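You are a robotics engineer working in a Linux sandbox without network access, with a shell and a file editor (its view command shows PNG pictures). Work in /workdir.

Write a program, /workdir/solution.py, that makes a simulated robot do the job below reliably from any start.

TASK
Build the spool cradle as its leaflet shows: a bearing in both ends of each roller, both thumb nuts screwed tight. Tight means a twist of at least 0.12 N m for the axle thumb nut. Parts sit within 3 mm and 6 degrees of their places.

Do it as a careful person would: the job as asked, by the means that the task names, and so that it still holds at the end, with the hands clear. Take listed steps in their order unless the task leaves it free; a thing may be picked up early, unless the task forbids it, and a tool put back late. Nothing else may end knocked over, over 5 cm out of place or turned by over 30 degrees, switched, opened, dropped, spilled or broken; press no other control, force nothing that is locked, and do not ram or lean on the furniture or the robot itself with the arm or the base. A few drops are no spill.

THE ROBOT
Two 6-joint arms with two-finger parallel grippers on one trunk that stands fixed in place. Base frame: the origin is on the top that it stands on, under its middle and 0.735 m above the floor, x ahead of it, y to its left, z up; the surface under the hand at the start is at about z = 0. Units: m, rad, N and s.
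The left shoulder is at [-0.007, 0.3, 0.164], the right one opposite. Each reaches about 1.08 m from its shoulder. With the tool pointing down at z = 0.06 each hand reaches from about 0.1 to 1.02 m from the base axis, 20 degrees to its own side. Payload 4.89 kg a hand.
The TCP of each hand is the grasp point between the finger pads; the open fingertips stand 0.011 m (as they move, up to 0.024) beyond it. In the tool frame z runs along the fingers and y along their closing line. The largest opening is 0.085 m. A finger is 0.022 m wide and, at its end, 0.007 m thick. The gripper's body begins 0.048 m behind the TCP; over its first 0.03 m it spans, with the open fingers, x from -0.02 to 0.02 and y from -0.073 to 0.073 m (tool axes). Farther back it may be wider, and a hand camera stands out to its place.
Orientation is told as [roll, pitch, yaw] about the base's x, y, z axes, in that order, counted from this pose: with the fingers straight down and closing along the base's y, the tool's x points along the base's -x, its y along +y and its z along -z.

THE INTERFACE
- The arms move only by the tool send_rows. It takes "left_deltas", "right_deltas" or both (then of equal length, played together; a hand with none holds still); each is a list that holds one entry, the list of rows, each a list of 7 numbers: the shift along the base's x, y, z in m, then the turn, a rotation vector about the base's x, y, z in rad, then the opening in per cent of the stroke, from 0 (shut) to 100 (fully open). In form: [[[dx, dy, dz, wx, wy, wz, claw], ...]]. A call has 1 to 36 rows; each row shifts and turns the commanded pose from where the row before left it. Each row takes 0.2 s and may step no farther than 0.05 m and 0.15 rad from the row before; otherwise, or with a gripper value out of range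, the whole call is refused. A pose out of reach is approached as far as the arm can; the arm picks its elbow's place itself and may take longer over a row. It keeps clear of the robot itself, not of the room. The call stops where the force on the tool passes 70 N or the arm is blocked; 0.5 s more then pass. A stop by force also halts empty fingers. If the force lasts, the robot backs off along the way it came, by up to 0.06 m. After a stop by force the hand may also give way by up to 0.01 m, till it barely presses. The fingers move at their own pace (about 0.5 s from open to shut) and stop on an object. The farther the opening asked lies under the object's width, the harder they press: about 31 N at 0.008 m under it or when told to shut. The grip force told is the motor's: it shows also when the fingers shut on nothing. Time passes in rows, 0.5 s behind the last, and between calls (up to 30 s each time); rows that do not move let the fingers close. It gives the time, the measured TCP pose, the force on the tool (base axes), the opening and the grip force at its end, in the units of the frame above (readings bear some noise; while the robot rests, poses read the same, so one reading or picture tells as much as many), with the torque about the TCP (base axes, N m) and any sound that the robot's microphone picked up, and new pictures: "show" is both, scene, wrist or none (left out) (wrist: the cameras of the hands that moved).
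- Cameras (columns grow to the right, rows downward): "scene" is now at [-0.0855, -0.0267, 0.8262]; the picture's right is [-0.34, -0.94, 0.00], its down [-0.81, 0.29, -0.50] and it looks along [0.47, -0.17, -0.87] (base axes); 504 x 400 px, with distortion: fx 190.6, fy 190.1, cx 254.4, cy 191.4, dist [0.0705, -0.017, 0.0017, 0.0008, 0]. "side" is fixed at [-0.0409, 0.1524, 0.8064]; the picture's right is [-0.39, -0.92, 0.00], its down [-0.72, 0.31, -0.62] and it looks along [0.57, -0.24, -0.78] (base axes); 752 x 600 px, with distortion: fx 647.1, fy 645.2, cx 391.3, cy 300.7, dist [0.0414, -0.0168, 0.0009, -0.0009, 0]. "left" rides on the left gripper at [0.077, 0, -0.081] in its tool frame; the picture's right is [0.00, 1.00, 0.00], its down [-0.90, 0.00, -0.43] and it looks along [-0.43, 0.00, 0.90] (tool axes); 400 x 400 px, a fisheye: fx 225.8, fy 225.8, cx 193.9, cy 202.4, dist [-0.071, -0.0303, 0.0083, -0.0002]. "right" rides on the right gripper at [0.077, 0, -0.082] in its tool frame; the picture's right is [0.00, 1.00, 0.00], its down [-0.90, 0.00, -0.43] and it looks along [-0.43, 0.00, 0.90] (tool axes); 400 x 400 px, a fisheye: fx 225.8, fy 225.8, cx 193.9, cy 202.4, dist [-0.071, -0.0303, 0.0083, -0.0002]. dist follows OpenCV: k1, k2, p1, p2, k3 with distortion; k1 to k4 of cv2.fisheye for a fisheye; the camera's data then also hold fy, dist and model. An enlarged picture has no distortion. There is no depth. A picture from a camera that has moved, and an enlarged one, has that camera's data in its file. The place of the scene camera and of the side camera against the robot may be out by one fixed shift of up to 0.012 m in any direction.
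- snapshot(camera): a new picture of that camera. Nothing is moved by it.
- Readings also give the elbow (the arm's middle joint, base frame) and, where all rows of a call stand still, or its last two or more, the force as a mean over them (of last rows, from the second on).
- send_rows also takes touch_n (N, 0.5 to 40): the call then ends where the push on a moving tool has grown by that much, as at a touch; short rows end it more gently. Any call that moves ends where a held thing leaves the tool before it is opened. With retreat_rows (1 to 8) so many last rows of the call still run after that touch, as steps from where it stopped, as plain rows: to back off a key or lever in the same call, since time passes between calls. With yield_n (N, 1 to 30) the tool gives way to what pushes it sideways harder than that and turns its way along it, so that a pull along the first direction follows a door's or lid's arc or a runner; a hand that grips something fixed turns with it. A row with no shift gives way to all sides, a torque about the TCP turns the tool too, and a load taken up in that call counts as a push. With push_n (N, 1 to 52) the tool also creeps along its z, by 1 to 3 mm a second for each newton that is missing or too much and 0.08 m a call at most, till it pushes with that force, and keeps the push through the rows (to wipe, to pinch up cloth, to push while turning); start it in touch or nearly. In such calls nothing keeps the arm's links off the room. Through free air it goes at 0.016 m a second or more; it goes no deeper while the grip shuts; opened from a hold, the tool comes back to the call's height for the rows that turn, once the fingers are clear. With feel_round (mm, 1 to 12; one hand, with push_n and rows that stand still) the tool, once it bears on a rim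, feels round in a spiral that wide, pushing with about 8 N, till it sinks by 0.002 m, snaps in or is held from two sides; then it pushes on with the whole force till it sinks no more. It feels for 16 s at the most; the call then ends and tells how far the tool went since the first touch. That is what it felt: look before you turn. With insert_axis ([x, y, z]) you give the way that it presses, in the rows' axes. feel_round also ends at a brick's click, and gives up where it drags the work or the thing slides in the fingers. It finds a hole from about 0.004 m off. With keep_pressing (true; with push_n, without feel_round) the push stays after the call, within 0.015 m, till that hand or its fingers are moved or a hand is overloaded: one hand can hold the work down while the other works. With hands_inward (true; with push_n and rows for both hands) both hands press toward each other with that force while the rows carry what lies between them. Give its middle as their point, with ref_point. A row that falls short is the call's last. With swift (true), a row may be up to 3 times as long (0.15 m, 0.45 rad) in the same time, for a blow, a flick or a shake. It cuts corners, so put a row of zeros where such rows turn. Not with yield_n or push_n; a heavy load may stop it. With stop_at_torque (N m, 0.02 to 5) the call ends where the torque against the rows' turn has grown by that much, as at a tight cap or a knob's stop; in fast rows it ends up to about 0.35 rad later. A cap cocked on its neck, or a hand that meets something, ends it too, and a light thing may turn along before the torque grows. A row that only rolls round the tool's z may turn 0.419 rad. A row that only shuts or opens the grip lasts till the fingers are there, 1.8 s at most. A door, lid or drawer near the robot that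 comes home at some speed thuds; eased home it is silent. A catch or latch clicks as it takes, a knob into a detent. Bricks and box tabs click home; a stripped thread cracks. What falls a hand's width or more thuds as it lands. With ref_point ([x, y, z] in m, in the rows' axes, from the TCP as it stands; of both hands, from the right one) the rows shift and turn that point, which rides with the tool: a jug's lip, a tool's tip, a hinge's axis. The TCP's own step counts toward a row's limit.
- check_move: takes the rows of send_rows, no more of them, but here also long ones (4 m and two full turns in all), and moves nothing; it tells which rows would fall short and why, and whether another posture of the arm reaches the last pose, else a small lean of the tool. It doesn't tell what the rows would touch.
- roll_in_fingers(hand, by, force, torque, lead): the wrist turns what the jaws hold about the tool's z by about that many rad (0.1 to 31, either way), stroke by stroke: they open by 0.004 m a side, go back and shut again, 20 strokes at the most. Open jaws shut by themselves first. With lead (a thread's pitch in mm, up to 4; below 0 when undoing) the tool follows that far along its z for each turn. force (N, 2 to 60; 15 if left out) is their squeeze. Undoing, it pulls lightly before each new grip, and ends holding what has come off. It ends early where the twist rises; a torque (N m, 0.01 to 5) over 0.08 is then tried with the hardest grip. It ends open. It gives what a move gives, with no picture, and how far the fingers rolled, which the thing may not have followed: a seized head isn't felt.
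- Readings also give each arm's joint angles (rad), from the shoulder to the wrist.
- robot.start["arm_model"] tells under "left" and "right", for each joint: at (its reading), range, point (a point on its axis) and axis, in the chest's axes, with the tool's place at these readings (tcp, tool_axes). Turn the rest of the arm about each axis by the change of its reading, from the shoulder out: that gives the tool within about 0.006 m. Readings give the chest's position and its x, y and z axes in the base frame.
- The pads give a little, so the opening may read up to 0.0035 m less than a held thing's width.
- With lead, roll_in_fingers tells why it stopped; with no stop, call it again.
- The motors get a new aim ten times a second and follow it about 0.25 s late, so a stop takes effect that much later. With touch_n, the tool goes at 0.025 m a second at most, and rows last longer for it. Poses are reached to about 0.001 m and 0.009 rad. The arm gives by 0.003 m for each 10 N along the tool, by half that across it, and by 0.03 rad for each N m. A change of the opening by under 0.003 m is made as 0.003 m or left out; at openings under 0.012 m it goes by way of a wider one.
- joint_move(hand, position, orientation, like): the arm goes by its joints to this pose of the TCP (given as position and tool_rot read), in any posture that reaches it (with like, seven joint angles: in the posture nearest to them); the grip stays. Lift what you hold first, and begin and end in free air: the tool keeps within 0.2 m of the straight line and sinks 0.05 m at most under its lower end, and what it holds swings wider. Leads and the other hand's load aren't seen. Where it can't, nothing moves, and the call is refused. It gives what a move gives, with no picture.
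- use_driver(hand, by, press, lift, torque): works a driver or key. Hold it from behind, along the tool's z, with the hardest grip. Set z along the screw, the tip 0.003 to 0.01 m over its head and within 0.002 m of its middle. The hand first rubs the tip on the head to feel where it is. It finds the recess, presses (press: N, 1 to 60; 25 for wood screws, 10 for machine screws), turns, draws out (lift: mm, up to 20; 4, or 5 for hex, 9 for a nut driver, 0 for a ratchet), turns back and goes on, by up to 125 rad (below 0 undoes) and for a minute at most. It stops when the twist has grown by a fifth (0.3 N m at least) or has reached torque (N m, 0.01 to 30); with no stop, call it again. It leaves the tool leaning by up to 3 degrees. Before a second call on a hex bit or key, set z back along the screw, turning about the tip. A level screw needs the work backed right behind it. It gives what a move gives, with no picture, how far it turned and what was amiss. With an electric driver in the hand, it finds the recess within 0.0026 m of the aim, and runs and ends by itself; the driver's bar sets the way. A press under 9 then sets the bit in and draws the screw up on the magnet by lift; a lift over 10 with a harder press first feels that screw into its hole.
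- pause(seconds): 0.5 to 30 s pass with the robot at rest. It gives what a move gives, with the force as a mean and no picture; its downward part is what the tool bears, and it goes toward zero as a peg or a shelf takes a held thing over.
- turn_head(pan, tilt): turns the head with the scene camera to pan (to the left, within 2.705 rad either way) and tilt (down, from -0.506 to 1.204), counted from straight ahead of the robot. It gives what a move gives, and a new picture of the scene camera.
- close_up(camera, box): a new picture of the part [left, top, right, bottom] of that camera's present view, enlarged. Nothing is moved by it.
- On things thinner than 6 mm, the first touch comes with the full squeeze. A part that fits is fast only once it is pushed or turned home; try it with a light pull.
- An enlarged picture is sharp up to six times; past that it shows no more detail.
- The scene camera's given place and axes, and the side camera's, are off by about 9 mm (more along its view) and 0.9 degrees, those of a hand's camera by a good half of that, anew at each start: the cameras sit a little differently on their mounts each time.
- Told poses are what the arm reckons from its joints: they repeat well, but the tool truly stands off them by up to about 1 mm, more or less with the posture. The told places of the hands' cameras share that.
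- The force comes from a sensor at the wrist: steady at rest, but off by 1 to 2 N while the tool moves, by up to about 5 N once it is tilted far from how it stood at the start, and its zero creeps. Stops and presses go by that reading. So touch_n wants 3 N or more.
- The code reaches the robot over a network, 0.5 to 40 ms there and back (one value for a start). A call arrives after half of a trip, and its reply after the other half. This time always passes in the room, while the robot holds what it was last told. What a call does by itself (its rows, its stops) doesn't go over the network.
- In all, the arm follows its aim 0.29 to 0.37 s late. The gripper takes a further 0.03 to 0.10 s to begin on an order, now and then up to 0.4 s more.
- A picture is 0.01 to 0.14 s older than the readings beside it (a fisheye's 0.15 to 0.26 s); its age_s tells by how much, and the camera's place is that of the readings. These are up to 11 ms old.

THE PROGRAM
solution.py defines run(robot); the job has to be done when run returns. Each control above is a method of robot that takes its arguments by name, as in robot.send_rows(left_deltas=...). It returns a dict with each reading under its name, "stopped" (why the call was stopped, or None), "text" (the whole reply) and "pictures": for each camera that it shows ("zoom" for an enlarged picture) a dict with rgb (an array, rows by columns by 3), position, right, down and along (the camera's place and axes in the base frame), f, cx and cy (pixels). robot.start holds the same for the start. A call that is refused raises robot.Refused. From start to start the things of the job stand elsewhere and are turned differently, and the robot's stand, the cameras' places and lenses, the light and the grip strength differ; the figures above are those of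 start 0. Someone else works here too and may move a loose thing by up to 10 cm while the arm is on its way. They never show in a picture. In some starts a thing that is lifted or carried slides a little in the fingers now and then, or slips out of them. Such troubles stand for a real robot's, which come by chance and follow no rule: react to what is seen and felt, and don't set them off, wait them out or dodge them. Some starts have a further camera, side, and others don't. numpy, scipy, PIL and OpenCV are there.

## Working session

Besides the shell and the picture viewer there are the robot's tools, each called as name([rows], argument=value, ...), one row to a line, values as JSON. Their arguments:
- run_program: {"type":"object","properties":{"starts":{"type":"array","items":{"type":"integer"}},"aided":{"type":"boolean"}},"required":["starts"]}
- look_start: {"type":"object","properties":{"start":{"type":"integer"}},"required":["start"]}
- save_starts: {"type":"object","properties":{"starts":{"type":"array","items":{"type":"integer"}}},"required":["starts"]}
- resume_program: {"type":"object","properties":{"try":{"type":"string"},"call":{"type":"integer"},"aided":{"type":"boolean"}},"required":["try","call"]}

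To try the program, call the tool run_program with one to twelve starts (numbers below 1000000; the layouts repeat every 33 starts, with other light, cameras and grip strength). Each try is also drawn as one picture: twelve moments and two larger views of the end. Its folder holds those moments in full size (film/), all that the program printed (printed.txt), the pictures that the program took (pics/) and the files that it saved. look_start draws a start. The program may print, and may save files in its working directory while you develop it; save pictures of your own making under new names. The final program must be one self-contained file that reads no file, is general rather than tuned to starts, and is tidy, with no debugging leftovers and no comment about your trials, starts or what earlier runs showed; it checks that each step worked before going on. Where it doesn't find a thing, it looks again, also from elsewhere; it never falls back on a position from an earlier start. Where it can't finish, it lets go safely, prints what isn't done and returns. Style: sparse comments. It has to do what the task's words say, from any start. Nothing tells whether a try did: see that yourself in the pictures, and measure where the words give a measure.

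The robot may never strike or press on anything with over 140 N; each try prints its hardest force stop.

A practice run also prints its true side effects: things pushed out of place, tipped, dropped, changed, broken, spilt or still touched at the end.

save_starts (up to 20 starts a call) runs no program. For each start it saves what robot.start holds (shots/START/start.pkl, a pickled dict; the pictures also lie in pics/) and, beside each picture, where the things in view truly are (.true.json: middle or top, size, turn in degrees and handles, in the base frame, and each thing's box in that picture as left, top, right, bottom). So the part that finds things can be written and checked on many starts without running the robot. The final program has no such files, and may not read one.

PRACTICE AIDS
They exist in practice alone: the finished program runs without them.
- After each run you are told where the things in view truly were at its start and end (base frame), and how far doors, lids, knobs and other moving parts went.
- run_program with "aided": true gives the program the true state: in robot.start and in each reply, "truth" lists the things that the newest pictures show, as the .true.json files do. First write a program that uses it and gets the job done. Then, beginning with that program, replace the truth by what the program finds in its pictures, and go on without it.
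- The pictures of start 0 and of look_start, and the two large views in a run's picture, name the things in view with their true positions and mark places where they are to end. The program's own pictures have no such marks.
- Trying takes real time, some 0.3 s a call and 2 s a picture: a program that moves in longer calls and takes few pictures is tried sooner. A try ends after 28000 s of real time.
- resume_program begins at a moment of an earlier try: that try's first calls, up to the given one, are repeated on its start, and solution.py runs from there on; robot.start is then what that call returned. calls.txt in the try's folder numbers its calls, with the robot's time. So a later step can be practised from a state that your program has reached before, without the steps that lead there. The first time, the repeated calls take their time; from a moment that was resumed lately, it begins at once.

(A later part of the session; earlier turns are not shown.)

```bash
cd /workdir; ls dev; wc -l dev/p[0-4]_*.py; cat dev/mk.sh
```

```text
base.py
dr.sh
ds.py
e1.py
e10.py
e11.py
e2.py
e3.py
e4.py
e5.py
e6.py
e7.py
e8.py
e9.py
ed.py
f.sh
geo.py
geo2.py
lg.sh
lib.py
mk.sh
old_1_hand_v10.txt
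old_1_hand_v9.txt
old_2_see_v10.txt
old_2_see_v9.txt
old_3_kit_v10.txt
old_3_kit_v9.txt
old_4_job_v10.txt
old_4_job_v9.txt
old_p1_v7.txt
old_p3_v7.txt
old_p3_v8.txt
old_p4_fingertip.txt
old_p4_v5.txt
old_p4_v6.txt
old_p4_v7.txt
old_p4_v8.txt
ov.py
p0_head.py
p1_hand.py
p2_see.py
p3_kit.py
p4_job.py
p9_debug.py
pl.py
pr.py
rep.sh
t1.py
t10.py
t11.py
t12.py
t13.py
t14.py
t15.py
t16.py
t17.py
t18.py
t19.py
t2.py
t20.py
t21.py
t22.py
t23.py
t24.py
t25.py
t26.py
t27.py
t28.py
t29.py
t3.py
t30.py
t31.py
t32.py
t33.py
t34.py
t35.py
t36.py
t37.py
t38.py
t39.py
t4.py
t40.py
t41.py
t5.py
t6.py
t7.py
t8.py
t9.py
tile.py
tq.py
tw.py
v1.py
v2.py
x1.py
x2.py
   54 dev/p0_head.py
  207 dev/p1_hand.py
  223 dev/p2_see.py
  269 dev/p3_kit.py
  722 dev/p4_job.py
 1475 total
cd /workdir
if [ "$1" = final ]; then cat dev/p[0-8]_*.py > solution.py; else cat dev/p[0-9]_*.py > solution.py; fi
if [ -n "$2" ]; then sed -i "s/^RESUME = None/RESUME = ('$1', $2)/" solution.py; fi
if [ -n "$3" ]; then sed -i "s/^LIMIT = None/LIMIT = $3/" solution.py; fi
if [ -n "$INJECT" ]; then sed -i "s/^INJECT = 0/INJECT = $INJECT/" solution.py; fi
if [ -n "$AT" ]; then sed -i "s/^AT = 0/AT = $AT/" solution.py; fi
python3 -m py_compile solution.py; wc -l solution.py
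```

```bash
cd /workdir; cat dev/p4_job.py
```

```text
# ---------------------------------------------------------------- the job

CLEAR = 0.128
SURVEY = [mm(x, y, 250) for x, y in ((580, -50), (400, -50), (220, -50), (220, -210), (400, -210), (580, -210))]
MIDDLE, SIDEWAYS = mm(420, -80, 0), -np.pi / 2
LEAD, TURN, TIGHT = 0.00125, 4.6, 0.14
SCOOP, ASIDE = 0.8, mm(0, 7, -7)
GAP, REACH = 0.013, 0.078
TRIES = 12
# With less room than this, the hand is not even tried in a place.
CRAMPED = -0.007
# Solids of a greater radius are broad enough for a part to lie on.
BROAD = 0.0145

# The spot is where the fingertips go.
Stance = namedtuple("Stance", "spot yaw pitch")
# A part out of place: the spot is under its middle, and one that lies has an axis.
Stray = namedtuple("Stray", "kind spot axis")


class Builder:
    def __init__(self, robot):
        self.robot = robot
        self.hand = Hand(robot, "left")
        self.camera = Camera(self.hand)
        self.frame = self.rack = self.edge = self.leaflet = self.earlier = None
        self.loose, self.tried, self.built = [], [], []
        self.held = self.grip = self.begun = None

    # ------------------------------------------------ knowing where things are

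    @property
    def capped(self):
        return any(kind is CHEEK for kind, _ in self.built)

    def on_frame(self, at):
        return self.frame.pos + self.frame.rot.apply(at)

    def cradle(self, frame=None):
        frame = frame or self.frame
        mounted = [Part(kind, frame.pos + frame.rot.apply(at), frame.rot) for kind, at in self.built]
        return [solid for part in [frame] + mounted for solid in solids_of(part)]

    def obstacles(self, but=None):
        parts = [part for part in self.loose + [self.rack] if part and (but is None or apart(part.pos, but) > 0.012)]
        return self.cradle() + [solid for part in parts for solid in solids_of(part)]

    def clearance(self, points, solids):
        """How far points of the hand stay from the things on and around the table."""
        gaps = [points[:, 0].min() - 0.09, 0.82 - points[points[:, 2] < 0.2, 0].max(initial=0)]
        for centre, radius, top in solids:
            beside = np.hypot(*(points - centre).T[:2]) - radius
            gaps.append(np.maximum(np.minimum(beside, 3 * beside), points[:, 2] - top).min())
        if self.leaflet:
            x, y, z = self.leaflet[1].inv().apply(points - flat(self.leaflet[0])).T
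            gaps.append(np.maximum(0.8 * (y + LEAFLET_SLOPE * z), abs(x) - LEAFLET_WIDTH / 2).min() - 0.005)
        return min(gaps)

    def roomiest(self, stances, opening, solids, closing=0):
        """Of the stances within reach, the one in which the hand has the most room; and that room."""
        points, best, chosen = np.vstack([skin(opening - way) for way in {0, closing}]), -np.inf, (None, -np.inf)
        for spot, yaw, pitch in stances:
            rot, pivot = Rot.from_rotvec(leaning(yaw, pitch)) * spin(yaw), tips(opening, pitch)
            tcp = spot - rot.apply(pivot)
            if not self.hand.manages(tcp, rot, CLEAR - spot[2]):
                continue
            nearby = [solid for solid in solids if apart(solid[0], spot) < 0.1 + solid[2] * 1.5]
            room = self.clearance(tcp + rot.apply(points), nearby)
            # The hand had best lean with the camera up and away from the leaflet.
            liking = np.sign(pitch) * (0.004 + 0.003 * np.sin(yaw)) if pitch else -0.001 * abs(yaw - SIDEWAYS)
            merit = min(room, 0.015) + liking
            if merit > best:
                best, chosen = merit, (Stance(spot, yaw, pitch), room)
        return chosen

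    def stance_on_frame(self, stances, opening, solids):
        stance = self.roomiest(stances, opening, solids)[0]
        if stance is None:
            raise Mishap("the frame is out of reach")
        return stance

    def scan(self, tries):
        """Views of the whole table, taken from elsewhere once tries have failed."""
        views, shift = [], 0.04 * (tries > 1) * heading(2.0 * tries)
        for pos in SURVEY:
            self.hand.travel(pos + shift, SIDEWAYS, 0)
            views.append(self.unveiled(self.camera.wide()))
        return views

    def survey(self, views):
        """Finds the cradle and whatever may be a part; each of those gets a close look before it is taken."""
        for view in views:
            view.correct(self.camera.mount)
        plan, cheek = Plan(views), None
        edge, foot = plan.bounds()
        self.edge, self.leaflet = edge or self.edge, foot or self.leaflet
        plan.confine(self.edge, self.leaflet)
        if self.capped:
            sparse = CAPPED._replace(points=CAPPED.points[::5], normals=CAPPED.normals[::5], side=ALL)
            found = search(views, [sparse], *self.frame[1:], grid(0.12, 0.005), 0.004, (), np.arange(-0.8, 0.81, 0.1))
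            frame = Part(FRAME, found.pos, found.rot)
            for centre, radius, _ in solids_of(frame):
                plan.claim(centre, radius + 0.002)
        else:
            frame, cheek = plan.plates(self.frame if self.built else None)
        if frame is None:
            raise Mishap("the frame is not to be seen")
        self.frame = same_way(frame, self.frame) if self.built else frame
        self.rack = same_way(plan.rack(), self.rack) if self.built else plan.rack()
        stood = [part for part in self.loose if part.kind is BAR and part.pos[2] < 0.002]
        racked = [Part(kind, self.rack.pos + self.rack.rot.apply(at), LEVEL) for kind, at in RACKED if self.rack]
        self.loose = stood + racked + plan.rounds() + [cheek] * bool(cheek)
        return views

    def calibrate(self, tries):
        """Finds the parts, and calibrates the camera on the frame."""
        surveyed, views = self.survey(self.scan(tries)), []
        for yaw, z, out in ((-3, 0.15, 0.04), (-1, 0.15, 0.04), (1, 0.15, 0.04), (1, 0.26, 0.03), (-1, 0.26, 0.03),
                            (-3, 0.26, 0.03), (-3, 0.2, 0.09), (-3, 0.2, -0.02)):
            self.hand.travel(self.frame.pos + z * UP + out * heading(yaw), yaw)
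            views.append(self.camera.look(self.on_frame(bulk(FRAME)), 0.022))
        pos, rot, support = self.camera.calibrate(views, FRAME.shape, *self.frame[1:])
        self.survey(surveyed)
        if support < 0.5 or apart(pos, self.frame.pos) > 0.01 or (rot * self.frame.rot.inv()).magnitude() > 0.2:
            raise Mishap("the camera could not be calibrated on the frame")
        self.frame, self.earlier = Part(FRAME, pos, rot), surveyed

    def look(self, points, margin):
        return self.unveiled(self.camera.look(points, margin))

    def unveiled(self, view):
        """A view without what the fingers and their load hide."""
        hand = self.hand
        half, tip = hand.opening / 2, tip_length(hand.opening)
        for side in (1, -1):
            view.cover(hand.point(box((-0.012, 0.012), (side * half, side * (half + 0.008)), (-tip - 0.001, 0.015))))
            view.cover(hand.point(box((-0.021, 0.021), (side * (half + 0.002), side * 0.075), (0.025, 0.05))))
        view.cover(hand.point(box((-0.021, 0.021), (-0.075, 0.075), (0.048, 0.06))))
        if self.held:
            view.cover(hand.point(self.held.pos + self.held.rot.apply(1.1 * bulk(self.held.kind))))
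        return view

    def see_frame(self, yaw, height):
        """Measures the cradle afresh from above."""
        stand = 0.055 * heading(yaw)
        if self.held and self.held.kind is CHEEK:
            stand += 0.07 * max(heading(yaw + np.pi / 2), heading(yaw - np.pi / 2), key=lambda way: way[1])
        self.hand.travel(self.frame.pos + stand + height * UP, yaw)
        pos, rot, support = self.fit_frame([self.look(self.on_frame(bulk(FRAME)), 0.022)])
        if support < 0.65:
            raise Mishap("the frame is not where it was")
        self.frame = Part(FRAME, pos, rot)

    def fit_frame(self, views):
        outline, turns = [CAPPED if self.capped else OUTLINE], np.arange(-0.4, 0.41, 0.04)
        pos, rot, _ = search(views, outline, *self.frame[1:], grid(0.02, 0.002), 0.002, self.cradle(), turns)
        if self.capped:
            # Until a nut clamps it, the cheek rocks on the spacers.
            _, y, z = hinge = mm(0, 10, 95)
            ways = np.vstack([LYING, [0, z, -y, 1, 0, 0]])
            pos, rot, support = fit(views, outline, pos, rot, ways, (0.004, 0.003, 0.0015, 0.0007, 0.0005))
            level = spin(swing_twist(rot)[1])
            return Fit(flat(pos + rot.apply(hinge) - level.apply(hinge)), level, support)
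        solids = self.cradle(Part(FRAME, pos, rot))
        pos, rot, _ = fit(views, outline, pos, rot, LYING, (0.003, 0.002, 0.001), solids)
        pos, rot, _ = fit(views, FRAME.shape, pos, rot, LYING, (0.001, 0.0007, 0.0005), solids)
        return Fit(pos, rot, fit(views, outline, pos, rot, LYING, (0.0005,), solids).support)

    def see(self, part, reach):
        """Measures a part that stands about where it is thought to."""
        return recognise(self.look(part.pos + part.rot.apply(bulk(part.kind)), reach + 0.003), part, reach)

    def see_held(self):
        """Measures how the part sits in the fingers."""
        hand, (kind, at, turn) = self.hand, self.held
        pos, rot = hand.point(at), hand.rot * turn
        views = [self.camera.look(pos + rot.apply(bulk(kind)), 0.01)]
        # Seen from one side, a shift along the fingers looks much like one across them; the first is the likelier.
        slides = np.arange(-max(0.014, 0.3 * kind.height), 0.01, 0.0002)
        pos = search(views, kind.shape, pos, rot, hand.rot.apply(slides[:, None] * UP), 0.0004).pos
        if kind is BAR:
            self.held = Part(kind, hand.rot.inv().apply(pos - hand.pos), turn)
            return
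        ways = turn.inv().apply([[0, 1, 0], [0, 0, 1], [-kind.height, 0, 0]])
        found = fit(views, kind.shape, pos, rot, np.c_[ways, [ZERO, ZERO, ways[0]]], (0.0008, 0.0004, 0.0003))
        ways = np.eye(6) if kind is CHEEK else LOOSE
        loose = fit(views, kind.shape, *found[:2], ways, (0.002, 0.001, 0.0005, 0.0003))
        if kind is CHEEK or loose.support > found.support + 0.15:
            found = loose
        if found.support < 0.4:
            raise Mishap("the %s does not sit right in the fingers" % kind.name)
        at, turn = hand.rot.inv().apply(found.pos - hand.pos), hand.rot.inv() * found.rot
        lean, yaw = swing_twist(turn)
        top = at + turn.apply(kind.height * UP)
        turn = Rot.from_rotvec([0, lean[1] * (abs(lean[1]) > 0.02), 0]) * spin(yaw)
        self.held = Part(kind, top * [1, kind is CHEEK, 1] - turn.apply(kind.height * UP), turn)

    def inspect(self, part):
        """Hovers over a part that may be there; gives it as seen, if it is."""
        stance = self.stance_for(part)[0]
        if stance is None:
            return None
        self.hand.travel(at_height(part.pos, CLEAR + tip_length(part.kind.width)), stance.yaw, part.kind.width + 0.012)
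        return self.see(part, 0.006)

    def tries_at(self, spot):
        return sum(apart(spot, other) < 0.01 for other in self.tried)

    def muster(self, kind, seat):
        """Tells whether all parts of a kind that are yet to be fitted stand where they can be taken."""
        doubtful = [part for part in self.loose if part.kind is kind and self.tries_at(part.pos) < 3]
        seen = list(filter(None, map(self.inspect, doubtful)))
        due = sum(other is kind for other, _ in STEPS[len(self.built):])
        if len(seen) < due and kind is not CHEEK:
            self.begun = self.feel_seat(kind, seat)
        self.loose = seen + [part for part in self.loose if part.kind is not kind]
        return len(seen) >= due or self.begun is not None

    def feel_seat(self, kind, seat):
        """How high a part sits that has dropped onto its own place, if one has."""
        hand, gap = self.hand, 0.011
        least = AXLE_TOP - 0.004 if kind in (BEARING, NUT) else seat[2] + kind.height - 0.003
        self.see_frame(SIDEWAYS, CLEAR + 0.025)
        hand.go(at_height(self.on_frame(seat), CLEAR), opening=gap, pivot=tips(gap), rest=2)
        top = hand.lower(least - 0.002, 4, tips(gap))
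        self.rise()
        return top - kind.height if top > least else None

    def cheek_on_top(self, seat):
        """Tells whether the cheek has dropped onto the cradle: into its place, or to be taken from there."""
        cheek = self.inspect(Part(CHEEK, self.on_frame(seat), self.frame.rot))
        if cheek and np.linalg.norm(cheek.pos - self.on_frame(seat)) < 0.005:
            self.begun = seat[2]
        elif cheek:
            self.loose.insert(0, cheek)
        return cheek is not None

    def suspects(self, kind, views, known):
        """Places on the table, or on top of the cradle, where a round part may have fallen; the clearest first."""
        summit, places = max([0] + [top for _, radius, top in self.cradle() if radius > BROAD]), []
        levels = [(summit + kind.height, kind)] if summit > 0.05 > kind.height else []
        if kind is BAR:
            # It may also have landed on its end.
            levels.append((0.045, kind._replace(height=kind.width)))
        for height, looks in levels + [(0.02, kind), (0.007, kind)]:
            for view, (centre, radius, top) in product(views, known):
                if top > 0.05 > height:
                    view.cover(flat(centre) + bulk(Kind("", 2 * radius + 0.004, top + 0.002, 0, [])))
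            plan = Plan(views, height)
            plan.confine(self.edge, self.leaflet)
            if height > 0.05:
                plan.open &= np.linalg.norm((plan.points - self.frame.pos)[..., :2], axis=-1) < 0.07
            for centre, radius, top in known:
                if top > summit if height > 0.05 else top > 0.009 or radius < BROAD:
                    plan.claim(centre, radius + 0.002)
            places += plan.patches(looks, self.earlier)
        chosen = []
        for contrast, place in sorted(places, key=lambda place: -place[0]):
            if contrast > 0.02 and all(np.linalg.norm(place - other) > 0.018 for _, other in chosen):
                chosen.append((contrast, place))
        return chosen

    def stray(self, kind, views):
        """Looks closely at each suspect place; gives the best match that is not a part known to be there."""
        known = self.cradle() + [solid for part in self.loose if part.kind in (kind, NUT) for solid in solids_of(part)]
        floors, best, found = [solid for solid in self.obstacles() if solid[1] > BROAD], 0.6, None
        for contrast, place in self.suspects(kind, views, known):
            floor = max([0] + [top for centre, radius, top in floors
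                               if apart(centre, place) < radius and top < place[2] + 0.002])
            stray, match = self.see_stray(kind, at_height(place, floor))
            merit = match + min(contrast, 0.2) - 0.1 * self.tries_at(stray.spot)
            girth = kind.width if stray.axis is None else min(kind.width, kind.height)
            taken = any(apart(centre, stray.spot) < radius + 0.4 * girth
< truncated lines 274-421 >
...oom to take the fallen %s" % kind.name)
        short = self.reach(stance, width)
        if short > kind.width / 2 + 0.008:
            raise Mishap("the fingers met something over the fallen %s" % kind.name)
        if short > 0.0005:
            hand.go(hand.pos + 0.001 * UP)
        if axis is None:
            self.grasp(Part(kind, spot, LEVEL), width)
        else:
            rot = spin(axis if width == kind.height else stance.yaw) * Rot.from_rotvec([0, np.pi / 2, 0])
            self.grasp(Part(kind, spot + kind.width / 2 * UP - rot.apply(kind.height / 2 * UP), rot), width)

    def drag(self, stray):
        """Draws a stray towards more room with the shut fingertips on its top; across its axis, it rolls."""
        hand, (kind, spot, axis) = self.hand, stray
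        top = spot + (kind.height if axis is None else kind.width) * UP
        solids = [solid for solid in self.obstacles(but=spot) if solid[2] > spot[2] + 0.003]

        def freedom(move):
            rooms = [self.clearance(spot + share * move[0][None], solids) for share in (0.25, 0.5, 1, 1.4)]
            return np.minimum(rooms, 0.04).sum() - 0.2 * apart(spot + move[0], MIDDLE)

        slides = heading(np.arange(12) * np.pi / 6 if axis is None else axis + np.array([0, np.pi]))
        moves = [((0.04 + 0.6 * kind.height) * slide, False) for slide in slides]
        moves += [(0.028 * np.cross(UP, slide), True) for slide in slides if axis is not None]
        for way, rolls in sorted(moves, key=freedom, reverse=True)[:3]:
            shifts = [0.4 * kind.width * way / np.linalg.norm(way)] if axis is None else 0.3 * kind.height * slides
            stances = [(top + shift, yaw, pitch) for pitch, shift, yaw in product(
                [0] if rolls else [0, 0.5, -0.5], [ZERO, *shifts], hand.yaws(spot))]
            passed = [(centre - share * way, radius, height) for centre, radius, height in solids if height > top[2]
                      for share in np.linspace(0, 1, 7)]
            stance, room = self.roomiest(stances, 0, passed)
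            if room > CRAMPED:
                break
        if room < CRAMPED or self.reach(stance._replace(spot=stance.spot + 0.015 * UP), 0, 0) > 0.002:
            raise Mishap("there is no room to move the fallen %s" % kind.name)
        pivot = tips(0, stance.pitch)
        for share in np.arange(4) / 4:
            hand.go(stance.spot + share * way + 0.015 * UP, pivot=pivot)
            if not spot[2] + 0.004 < hand.lower(spot[2] + 0.003, 4, pivot) < top[2] + 0.012:
                break
            hand.bear(5)
            hand.move(hand.aim + way / (2 if rolls else 4), step=0.004, rest=2, touch_n=15)
            hand.climb(hand.aim[2] + 0.01, step=0.004)
        self.rise()

    def put_down(self):
        """Stands a held part where the table is freest; if the hold does not allow it, lays it to be scooped up."""
        if not self.held:
            return
        hand, (kind, at, turn), solids = self.hand, self.held, self.obstacles()

        def freedom(spot):
            room = min(0.09, *(apart(spot, centre) - radius - 0.4 * top for centre, radius, top in solids))
            return room - 0.03 * apart(spot, hand.pos)

        spot = max((mm(x, y, 0) for x in range(220, 561, 20) for y in range(-160, 21, 20)), key=freedom)
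        middle, axis = at + turn.apply(kind.height / 2 * UP), turn.apply(UP)
        stands = axis[2] > np.cos(SCOOP + 0.1)
        # A low part tips the rest of the way by itself, before the camera nears the table.
        pitch = max(-np.arctan2(axis[0], axis[2]), -0.5 if kind.height < 0.02 else -1) if stands else np.arcsin(axis[2])
        pitch *= abs(pitch) > 0.1
        tilt = Rot.from_rotvec([0, pitch, 0])
        down = at_height(spot, -tilt.apply(self.underside() - middle)[:, 2].min())
        tip = tilt.apply(tips(self.grip, pitch) - middle)
        yaws = [SIDEWAYS] if kind is CHEEK else hand.yaws(spot)[2:-2]
        stances = [(down + spin(yaw).apply(tip), yaw, pitch) if stands else (spot, yaw, SCOOP) for yaw in yaws]
        yaw = (self.roomiest(stances, self.grip + 0.008, solids)[0] or Stance(spot, SIDEWAYS, pitch)).yaw
        if not stands:
            yaw = SIDEWAYS + wrap(2 * (yaw - np.arctan2(axis[1], axis[0]) - SIDEWAYS)) / 2
        self.rise()
        hand.go(at_height(spot, CLEAR + max(kind.height / 2, 0.015)), yaw, ZERO, pivot=middle)
        hand.go(None, lean=spin(yaw).apply(tilt.as_rotvec()), pivot=middle, rest=2)
        if hand.lower(down[2] - 0.006, 4, middle) > down[2] + 0.025:
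            raise Mishap("the %s met something on its way down" % kind.name)
        self.let_go()
        if stands:
            self.loose.insert(0, Part(kind, spot, spin(swing_twist(hand.rot * turn)[1])))
        self.rise()

    # ------------------------------------------------ fitting

    def offer(self, kind, seat, entry):
        """Fetches a part and brings it just over its place."""
        fresh = not self.held
        if fresh and not self.pick(kind):
            self.put_down()
            if not self.pick(kind):
                raise Mishap("there is no room to take the %s" % kind.name)
        hand, (kind, at, turn) = self.hand, self.held
        spot = self.on_frame(seat)
        if kind is CHEEK:
            yaw = min(self.square(self.frame.rot, spot),
                      key=lambda yaw: (spin(yaw) * turn * self.frame.rot.inv()).magnitude())
        else:
            end = (entry - 0.008 if kind in (BEARING, NUT) else spot[2]) + kind.hold
            solids = [solid for solid in self.obstacles() if apart(solid[0], spot) > 0.003]
            stances = [(at_height(spot, end), yaw, 0) for yaw in hand.yaws(spot)]
            yaw = self.stance_on_frame(stances, kind.width + 0.008, solids).yaw
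        if fresh:
            self.carry(spot, yaw)
        height = CLEAR + max(-at[2], tip_length(kind.width))
        self.see_frame(yaw, height)
        hand.travel(at_height(self.on_frame(seat), height), yaw)
        if not self.holding():
            raise Mishap("the %s has slipped out of the fingers" % kind.name)
        self.see_held()
        lean, twist = swing_twist(self.held.rot)
        if kind is CHEEK:
            yaw += wrap(swing_twist(self.frame.rot)[1] - twist - yaw)
        over = entry + (0.012 if kind is BAR else 0.005)
        hand.settle(at_height(self.on_frame(seat), over), yaw, -spin(yaw).apply(lean), self.held.pos)

    def feed(self, end, force, past):
        """Lowers the held part towards an end, trying round about until it gets past a height; gives where it stops."""
        hand, (kind, at, _) = self.hand, self.held
        over = hand.point(at)
        for offset in [None, *0.0016 * heading(np.array([0, 3, 1, 4, 2, 5]) * np.pi / 3)]:
            if offset is not None:
                hand.go(at_height(hand.aimed(at), over[2]), pivot=at)
                hand.go(over + offset, pivot=at, rest=2)
            reached = hand.lower(end, force, at)
            if not self.holding():
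                raise Mishap("the %s has slipped out of the fingers" % kind.name)
            if reached < past:
                return reached
        raise Mishap("the %s does not go in" % kind.name)

    def set_in(self, kind, seat):
        entry, reached, self.begun = SOCKET_TOP if kind is BAR else AXLE_TOP, self.begun, None
        if reached is None:
            self.offer(kind, seat, entry)
            reached = self.feed(seat[2] - 0.004, 8, entry - 0.007)
        if not -0.003 < reached - seat[2] < (0.005 if kind is BAR else 0.003):
            raise Mishap("the %s did not go into its place" % kind.name)
        if self.held:
            self.let_go()

    def push(self, seat, pitch):
        """Pushes a bearing down its axle with the fingertips, aimed afresh since a push off its middle jams it."""
        hand, pivot, top = self.hand, tips(GAP, pitch), seat[2] + BEARING.height
        self.rise()
        self.see_frame(hand.yaw, CLEAR + 0.025)
        spot, yaw = at_height(self.on_frame(seat), top if pitch else max(top, REACH)), hand.yaw
        if pitch:
            solids = [solid for solid in self.obstacles() if apart(solid[0], spot) > 0.003 and solid[2] > 0.012]
            stances = [(spot, yaw, way * pitch) for yaw in hand.yaws(spot) for way in (1, -1)]
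            _, yaw, pitch = self.stance_on_frame(stances, GAP, solids)
            pivot = tips(GAP, pitch)
        hand.go(at_height(spot, CLEAR), yaw, opening=GAP, pivot=tips(GAP))
        hand.settle(at_height(spot, CLEAR), yaw, leaning(yaw, pitch), pivot)
        if hand.lower(spot[2] - 0.004, 5, pivot) < max(self.begun - 0.005, top - 0.0025):
            self.begun = None
            raise Mishap("the bearing is not on the axle")
        reached = hand.press(spot, pivot, home=spot[2] == top) - BEARING.height
        self.begun = max(reached, seat[2])
        if abs(reached + BEARING.height - spot[2]) > (0.0025 if spot[2] == top else 0.005):
            raise Mishap("the bearing did not go down its axle")

    def push_on(self, seat):
        """Starts a bearing on the axle and pushes it home; the fingers reach its foot only by leaning."""
        if self.begun is None:
            self.offer(BEARING, seat, AXLE_TOP)
            self.begun = self.feed(AXLE_TOP - 0.012, 13, AXLE_TOP - 0.001)
            self.let_go()
        if max(self.begun, seat[2]) > REACH - 0.003:
            self.push(seat, 0)
        if seat[2] < REACH - 0.003:
            self.push(seat, 0.6)

    def screw_on(self, seat):
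        """Screws a nut down stroke by stroke; the push that goes with each holds the light cradle fast."""
        hand, wide, pivot = self.hand, NUT.width + 0.012, tips(NUT.width)
        if self.begun is None:
            self.offer(NUT, seat, AXLE_TOP)
            self.begun = self.feed(AXLE_TOP - 0.007, 5, AXLE_TOP - 0.0012)
            spot = at_height(hand.point(self.held.pos), seat[2] + 0.0065)
        else:
            self.see_frame(hand.yaw, CLEAR + 0.025)
            spot = self.on_frame(seat) + 0.0065 * UP
            hand.go(at_height(spot, CLEAR), opening=wide, pivot=pivot, rest=2)
        low, high = hand.yaws(spot)[[0, -1]]
        unloaded, twists = [], [0]
        for _ in range(16):
            if not self.held:
                hand.go(at_height(spot, max(hand.aimed(pivot)[2], spot[2])), high, ZERO, pivot=pivot)
                hand.settle(spot, pivot=pivot)
                unloaded.append(hand.torque[2])
                begun, self.begun = self.begun, None
                self.grasp(Part(NUT, hand.point(pivot) - 0.0065 * UP, LEVEL), NUT.width)
                self.begun = begun
            seated, began = twists[-1] > 0.1, hand.yaw
            if not seated:
                hand.bear(4 if self.begun > AXLE_TOP - 0.005 else 14)
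                seated = not hand.move(yaw=max(began - TURN, low), stop_at_torque=0.08)
                self.begun -= (began - hand.yaw) * LEAD / (2 * np.pi)
            if seated and unloaded and self.begun < seat[2] + 0.003:
                twists.append(self.tighten(np.mean(unloaded), seat[2] + 0.0015))
            hand.ease()
            hand.move(opening=wide, rest=2)
            self.held = None
            if twists[-1] > TIGHT + 0.04 or min(twists[-2:]) > TIGHT:
                break
        else:
            raise Mishap("the thumb nut does not get tight")
        self.rise(seat[2] + NUT.height + 0.012)
        hand.go(None, opening=0.016, rest=2)
        if abs(hand.lower(seat[2] + NUT.height - 0.003, 4, tips(0.016)) - seat[2] - NUT.height) > 0.0025:
            raise Mishap("the thumb nut does not sit on the cheek")

    def tighten(self, unloaded, floor):
        """Twists a seated nut in small steps while the fingertips stay over a floor; gives the twist that it bore."""
        hand, twists = self.hand, [0, 0, 0]
        hand.bear(24)
        while np.mean(twists[-3:]) < TIGHT + 0.07 and len(twists) < 12 and hand.move(yaw=hand.yaw - 0.05, rest=2):
            if hand.point(tips(NUT.width))[2] < floor:
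                break
            twists.append(hand.torque[2] - unloaded)
        return np.convolve(twists, np.ones(3) / 3).max()

    def mount(self, kind, seat):
        if kind is BEARING:
            self.push_on(seat)
        elif kind is NUT:
            self.screw_on(seat)
        else:
            self.set_in(kind, seat)
        self.built.append((kind, seat))
        self.begun, self.tried = None, []
        self.rise()

    def withdraw(self):
        """Comes away from whatever went wrong."""
        self.hand.accept()
        if self.held and not self.holding():
            # It may have landed upright under the hand.
            below = Part(self.held.kind, flat(self.hand.point(self.held.pos)), LEVEL)
            self.loose += [below] * (apart(below.pos, self.frame.pos) > 0.04)
            self.held = None
        elif self.held and self.begun is not None:
            self.let_go()
        self.rise()

    def recover(self, kind, seat, failures):
        """Gets ready for another try at a step: finds things again and picks up what has fallen."""
        self.withdraw()
        if (failures == 1 if self.held else kind is CHEEK and self.cheek_on_top(seat)):
            return
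        for _ in range(3):
            self.put_down()
            views = self.survey(self.scan(failures - 1))
            if self.begun is not None or self.muster(kind, seat) or kind is CHEEK:
                return
            if failures % 3 == 0 and any(part.kind is kind for part in self.loose):
                return
            stray = self.stray(kind, views)
            if stray is None:
                return
            self.retrieve(stray)
        self.put_down()

    def persist(self, action):
        for failures in range(TRIES):
            try:
                return action(failures)
            except (Mishap, self.robot.Refused):
                if failures == TRIES - 1:
                    raise

    def advance(self, failures):
        step = STEPS[len(self.built)]
        if failures:
            self.recover(*step, failures)
        self.mount(*step)

    def start(self):
        """Puts the other arm out of the way and gets to know the table."""
        other = Hand(self.robot, "right")
        other.go(at_height(other.pos, 0.42))
        other.go(mm(480, -140, 860), lean=np.array([0, -1.3, 0]))
        self.persist(self.calibrate)

    def build(self):
        self.start()
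        while len(self.built) < len(STEPS):
            self.persist(self.advance)

    def finish(self):
        self.withdraw()
        self.put_down()
        self.rise(0.22)


def run(robot):
    builder = Builder(robot)
    for stage in (builder.build, builder.finish):
        try:
            stage()
        except Exception as why:
            print("Stopped:", why)
    left = [kind.name for kind, _ in STEPS[len(builder.built):]]
    print("Not fitted: " + ", ".join(left) if left else "The spool cradle is built.")
```

```bash
cd /workdir; sed -n 255,425p dev/p4_job.py
```

```text
                    plan.claim(centre, radius + 0.002)
            places += plan.patches(looks, self.earlier)
        chosen = []
        for contrast, place in sorted(places, key=lambda place: -place[0]):
            if contrast > 0.02 and all(np.linalg.norm(place - other) > 0.018 for _, other in chosen):
                chosen.append((contrast, place))
        return chosen

    def stray(self, kind, views):
        """Looks closely at each suspect place; gives the best match that is not a part known to be there."""
        known = self.cradle() + [solid for part in self.loose if part.kind in (kind, NUT) for solid in solids_of(part)]
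        floors, best, found = [solid for solid in self.obstacles() if solid[1] > BROAD], 0.6, None
        for contrast, place in self.suspects(kind, views, known):
            floor = max([0] + [top for centre, radius, top in floors
                               if apart(centre, place) < radius and top < place[2] + 0.002])
            stray, match = self.see_stray(kind, at_height(place, floor))
            merit = match + min(contrast, 0.2) - 0.1 * self.tries_at(stray.spot)
            girth = kind.width if stray.axis is None else min(kind.width, kind.height)
            taken = any(apart(centre, stray.spot) < radius + 0.4 * girth
                        for centre, radius, top in known if top > floor + 0.006 + 0.01 * (radius > BROAD))
            if merit > best and not taken and (stray.axis is None or floor < 0.05):
                best, found = merit, stray
            if best > 1:
                break
        return found

    def see_stray(self, kind, spot):
        """Looks at a spot from straight above; gives the stray that matches best, and how well."""
        yaw = SIDEWAYS if spot[1] > -0.08 else -SIDEWAYS
        self.hand.travel(at_height(spot, CLEAR + 0.025) + 0.077 * heading(yaw), yaw, 0.06)
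        size, reach = max(kind.width, kind.height), 0.008 + 0.3 * kind.width
        step = min(0.06 * kind.width, 0.11 * kind.height)
        view = self.look([spot, spot + kind.width * UP], size / 2 + reach + 0.005)
        seen = kind is not ROLLER and recognise(view, Part(kind, spot, LEVEL), reach)
        if seen:
            return Stray(kind, seen.pos, None), 1.1
        shifts = grid(reach, step)
        upright, lying = (search([view], [silhouette(kind, lies)], spot, LEVEL, shifts, 1.3 * step, (), turns)
                          for lies, turns in ((False, [0]), (True, np.arange(0, np.pi, 3 * step / size))))
        if upright.support > min(lying.support, 0.85):
            return Stray(kind, upright.pos, None), upright.support
        return Stray(kind, lying.pos, swing_twist(lying.rot)[1]), lying.support

    # ------------------------------------------------ handling

    def holding(self):
        return self.held is not None and self.hand.opening > 0.7 * self.grip

    def grasp(self, part, width):
        hand = self.hand
        hand.move(opening=0, rest=2)
        if not -0.0036 < hand.opening - width < 0.0045:
            hand.move(opening=width + 0.008, rest=2)
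            raise Mishap("the fingers missed the %s" % part.kind.name)
        at, turn = hand.rot.inv().apply(part.pos - hand.pos), hand.rot.inv() * part.rot
        at[1] = -turn.apply(part.kind.height / 2 * UP)[1]
        self.held, self.grip = Part(part.kind, at, turn), width

    def let_go(self):
        self.hand.ease()
        self.hand.move(opening=self.grip + 0.008, rest=2)
        self.held = None

    def underside(self):
        """Points around the fingertips and their load, in the hand's axes."""
        load = [self.held.pos + self.held.rot.apply(bulk(self.held.kind))] if self.held else []
        return np.vstack([tips(self.hand.opening, 1), tips(self.hand.opening, -1), *load])

    def rise(self, clear=CLEAR):
        """Lifts the fingers and their load to this height."""
        self.hand.climb(clear - self.hand.aim_rot.apply(self.underside())[:, 2].min(), step=0.02)

    def carry(self, pos, yaw):
        """Takes the held part towards a place, low over the table for as long as nothing is in the way."""
        hand, droop = self.hand, 0.15 * self.held.kind.height
        hand.climb(hand.aim[2] + 0.025 + droop, step=0.02)
        points = np.vstack([skin(hand.opening), self.underside() - droop * UP])
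        solids = [(centre, radius + 0.008, top) for centre, radius, top in self.obstacles()]
        poses = [(hand.aim + share * flat(pos - hand.aim), hand.yaw + share * (yaw - hand.yaw))
                 for share in np.linspace(0, 1, 60)]
        free = list(takewhile(lambda pose: self.clearance(pose[0] + spin(pose[1]).apply(points), solids) > 0.008,
                              poses))
        if len(free) > 5:
            hand.go(*free[-1], rest=1)

    def square(self, rot, point, spare=-0.1):
        """The yaws at which the fingers close along the y axis of something that is turned so."""
        low, high = self.hand.yaws(point)[[0, -1]] + [spare, -spare]
        return [yaw for yaw in swing_twist(rot)[1] + np.pi * np.arange(-2, 3) if low < yaw < high]

    def stance_for(self, part):
        """How to take a part, and whether it can be fitted from that hold."""
        kind, pos, rot = part
        spot, solids = at_height(pos, max(pos[2] + kind.hold, 0.0015)), self.obstacles(but=pos)
        yaws = fitting = self.hand.yaws(pos)
        shifts = [0]
        if kind is CHEEK:
            yaws, shifts = self.square(rot, pos), [0, 0.025, -0.025, 0.048, -0.048]
            turn, ends = swing_twist(self.frame.rot * rot.inv())[1], self.square(self.frame.rot, self.frame.pos)
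            fitting = [yaw for yaw in yaws if any(abs(wrap(yaw + turn - end)) < 1 for end in ends)]
        plain, room = self.roomiest([(spot, yaw, 0) for yaw in fitting], kind.width + 0.012, solids)
        if room < 0.001:
            stances = [(spot + rot.apply([shift, 0, 0]), yaw, pitch)
                       for pitch, shift, yaw in product((0, 0.35, 0.6, -0.35), shifts, yaws)]
            awkward, more = self.roomiest(stances, kind.width + 0.012, solids)
            if more > room + 0.002:
                return awkward, False
        return plain, True

    def reach(self, stance, width, spare=0.012):
        """Lowers the fingers into a stance until they touch; gives by how much they fall short."""
        hand, (spot, yaw, pitch) = self.hand, stance
        pivot = tips(width, pitch)
        hand.go(hand.inward(spot, CLEAR - pivot[2]), yaw, ZERO, opening=width + spare, rest=1 * (not pitch))
        if pitch:
            hand.go(at_height(spot, CLEAR), lean=leaning(yaw, pitch), pivot=pivot, rest=1)
        return hand.lower(spot[2], 5, pivot) - spot[2]

    def pick(self, kind):
        """Takes a part; tells whether it can be fitted from that hold."""
        parts = [part for part in self.loose if part.kind is kind]
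        for part in sorted(parts, key=lambda part: self.tries_at(part.pos)):
            self.tried.append(part.pos)
            seen = self.inspect(part)
            if seen:
                break
        else:
            raise Mishap("no %s is to be seen" % kind.name)
        stance, plain = self.stance_for(seen)
        if stance is None:
            raise Mishap("the %s is out of reach" % kind.name)
        if self.reach(stance, kind.width) > 0.002:
            raise Mishap("the fingers met something beside the %s" % kind.name)
        near = self.see(seen, 0.004)
        if near is None:
            raise Mishap("the %s is not between the fingers" % kind.name)
        self.hand.settle(stance.spot + flat(near.pos - seen.pos), pivot=tips(kind.width, stance.pitch))
        self.grasp(near, kind.width)
        self.loose = [other for other in self.loose if other is not part]
        for view in self.earlier:
            view.cover(near.pos + near.rot.apply(1.1 * bulk(kind)))
        return plain

    def retrieve(self, stray):
        """Takes a stray by touch; one that lies is best scooped up with the hand leaning along it."""
        hand, (kind, spot, axis), solids = self.hand, stray, self.obstacles(but=stray.spot)
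        if axis is None:
            tip = spot + max(kind.hold, 0.0015) * UP
            ways = (([0], [0]), ([0], ASIDE), ([0.35, 0.6, 0.8, -0.35, -0.6], [0]))
            holds = [(kind.width, [(tip + shift * heading(yaw), yaw, pitch)
                                   for pitch, shift, yaw in product(*way, hand.yaws(spot))]) for way in ways]
        else:
            tip = spot + max(kind.width / 2 - 0.009, 0.0015) * UP
            shifts = {BAR.name: mm(9, 23, 36, -9, -23), ROLLER.name: mm(12, 0, -7)}.get(kind.name, ASIDE)
            holds = [(waist(kind), [(tip + shift * heading(yaw), yaw, pitch)
                                    for shift, yaw in product(shifts, self.square(spin(axis), spot, 0.5 * pitch))])
                     for pitch in (SCOOP, 0, 0.4)]
            if kind is not BAR:
                holds.append((kind.height, [(tip, yaw, 0) for yaw in self.square(spin(axis + np.pi / 2), spot)]))
        choices = [(width, *self.roomiest(stances, width + 0.012, solids, 0.012)) for width, stances in holds]
        width, stance, room = max(choices, key=lambda choice: min(choice[2], 0.001))
        self.tried.append(spot)
        low = spot[2] < 0.02 and (axis is not None or kind.height < kind.width)
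        if low and (room < CRAMPED or self.tries_at(spot) % 2 == 0):
            return self.drag(stray)
        if room < CRAMPED:
            raise Mishap("there is no room to take the fallen %s" % kind.name)
        short = self.reach(stance, width)
        if short > kind.width / 2 + 0.008:
            raise Mishap("the fingers met something over the fallen %s" % kind.name)
        if short > 0.0005:
```

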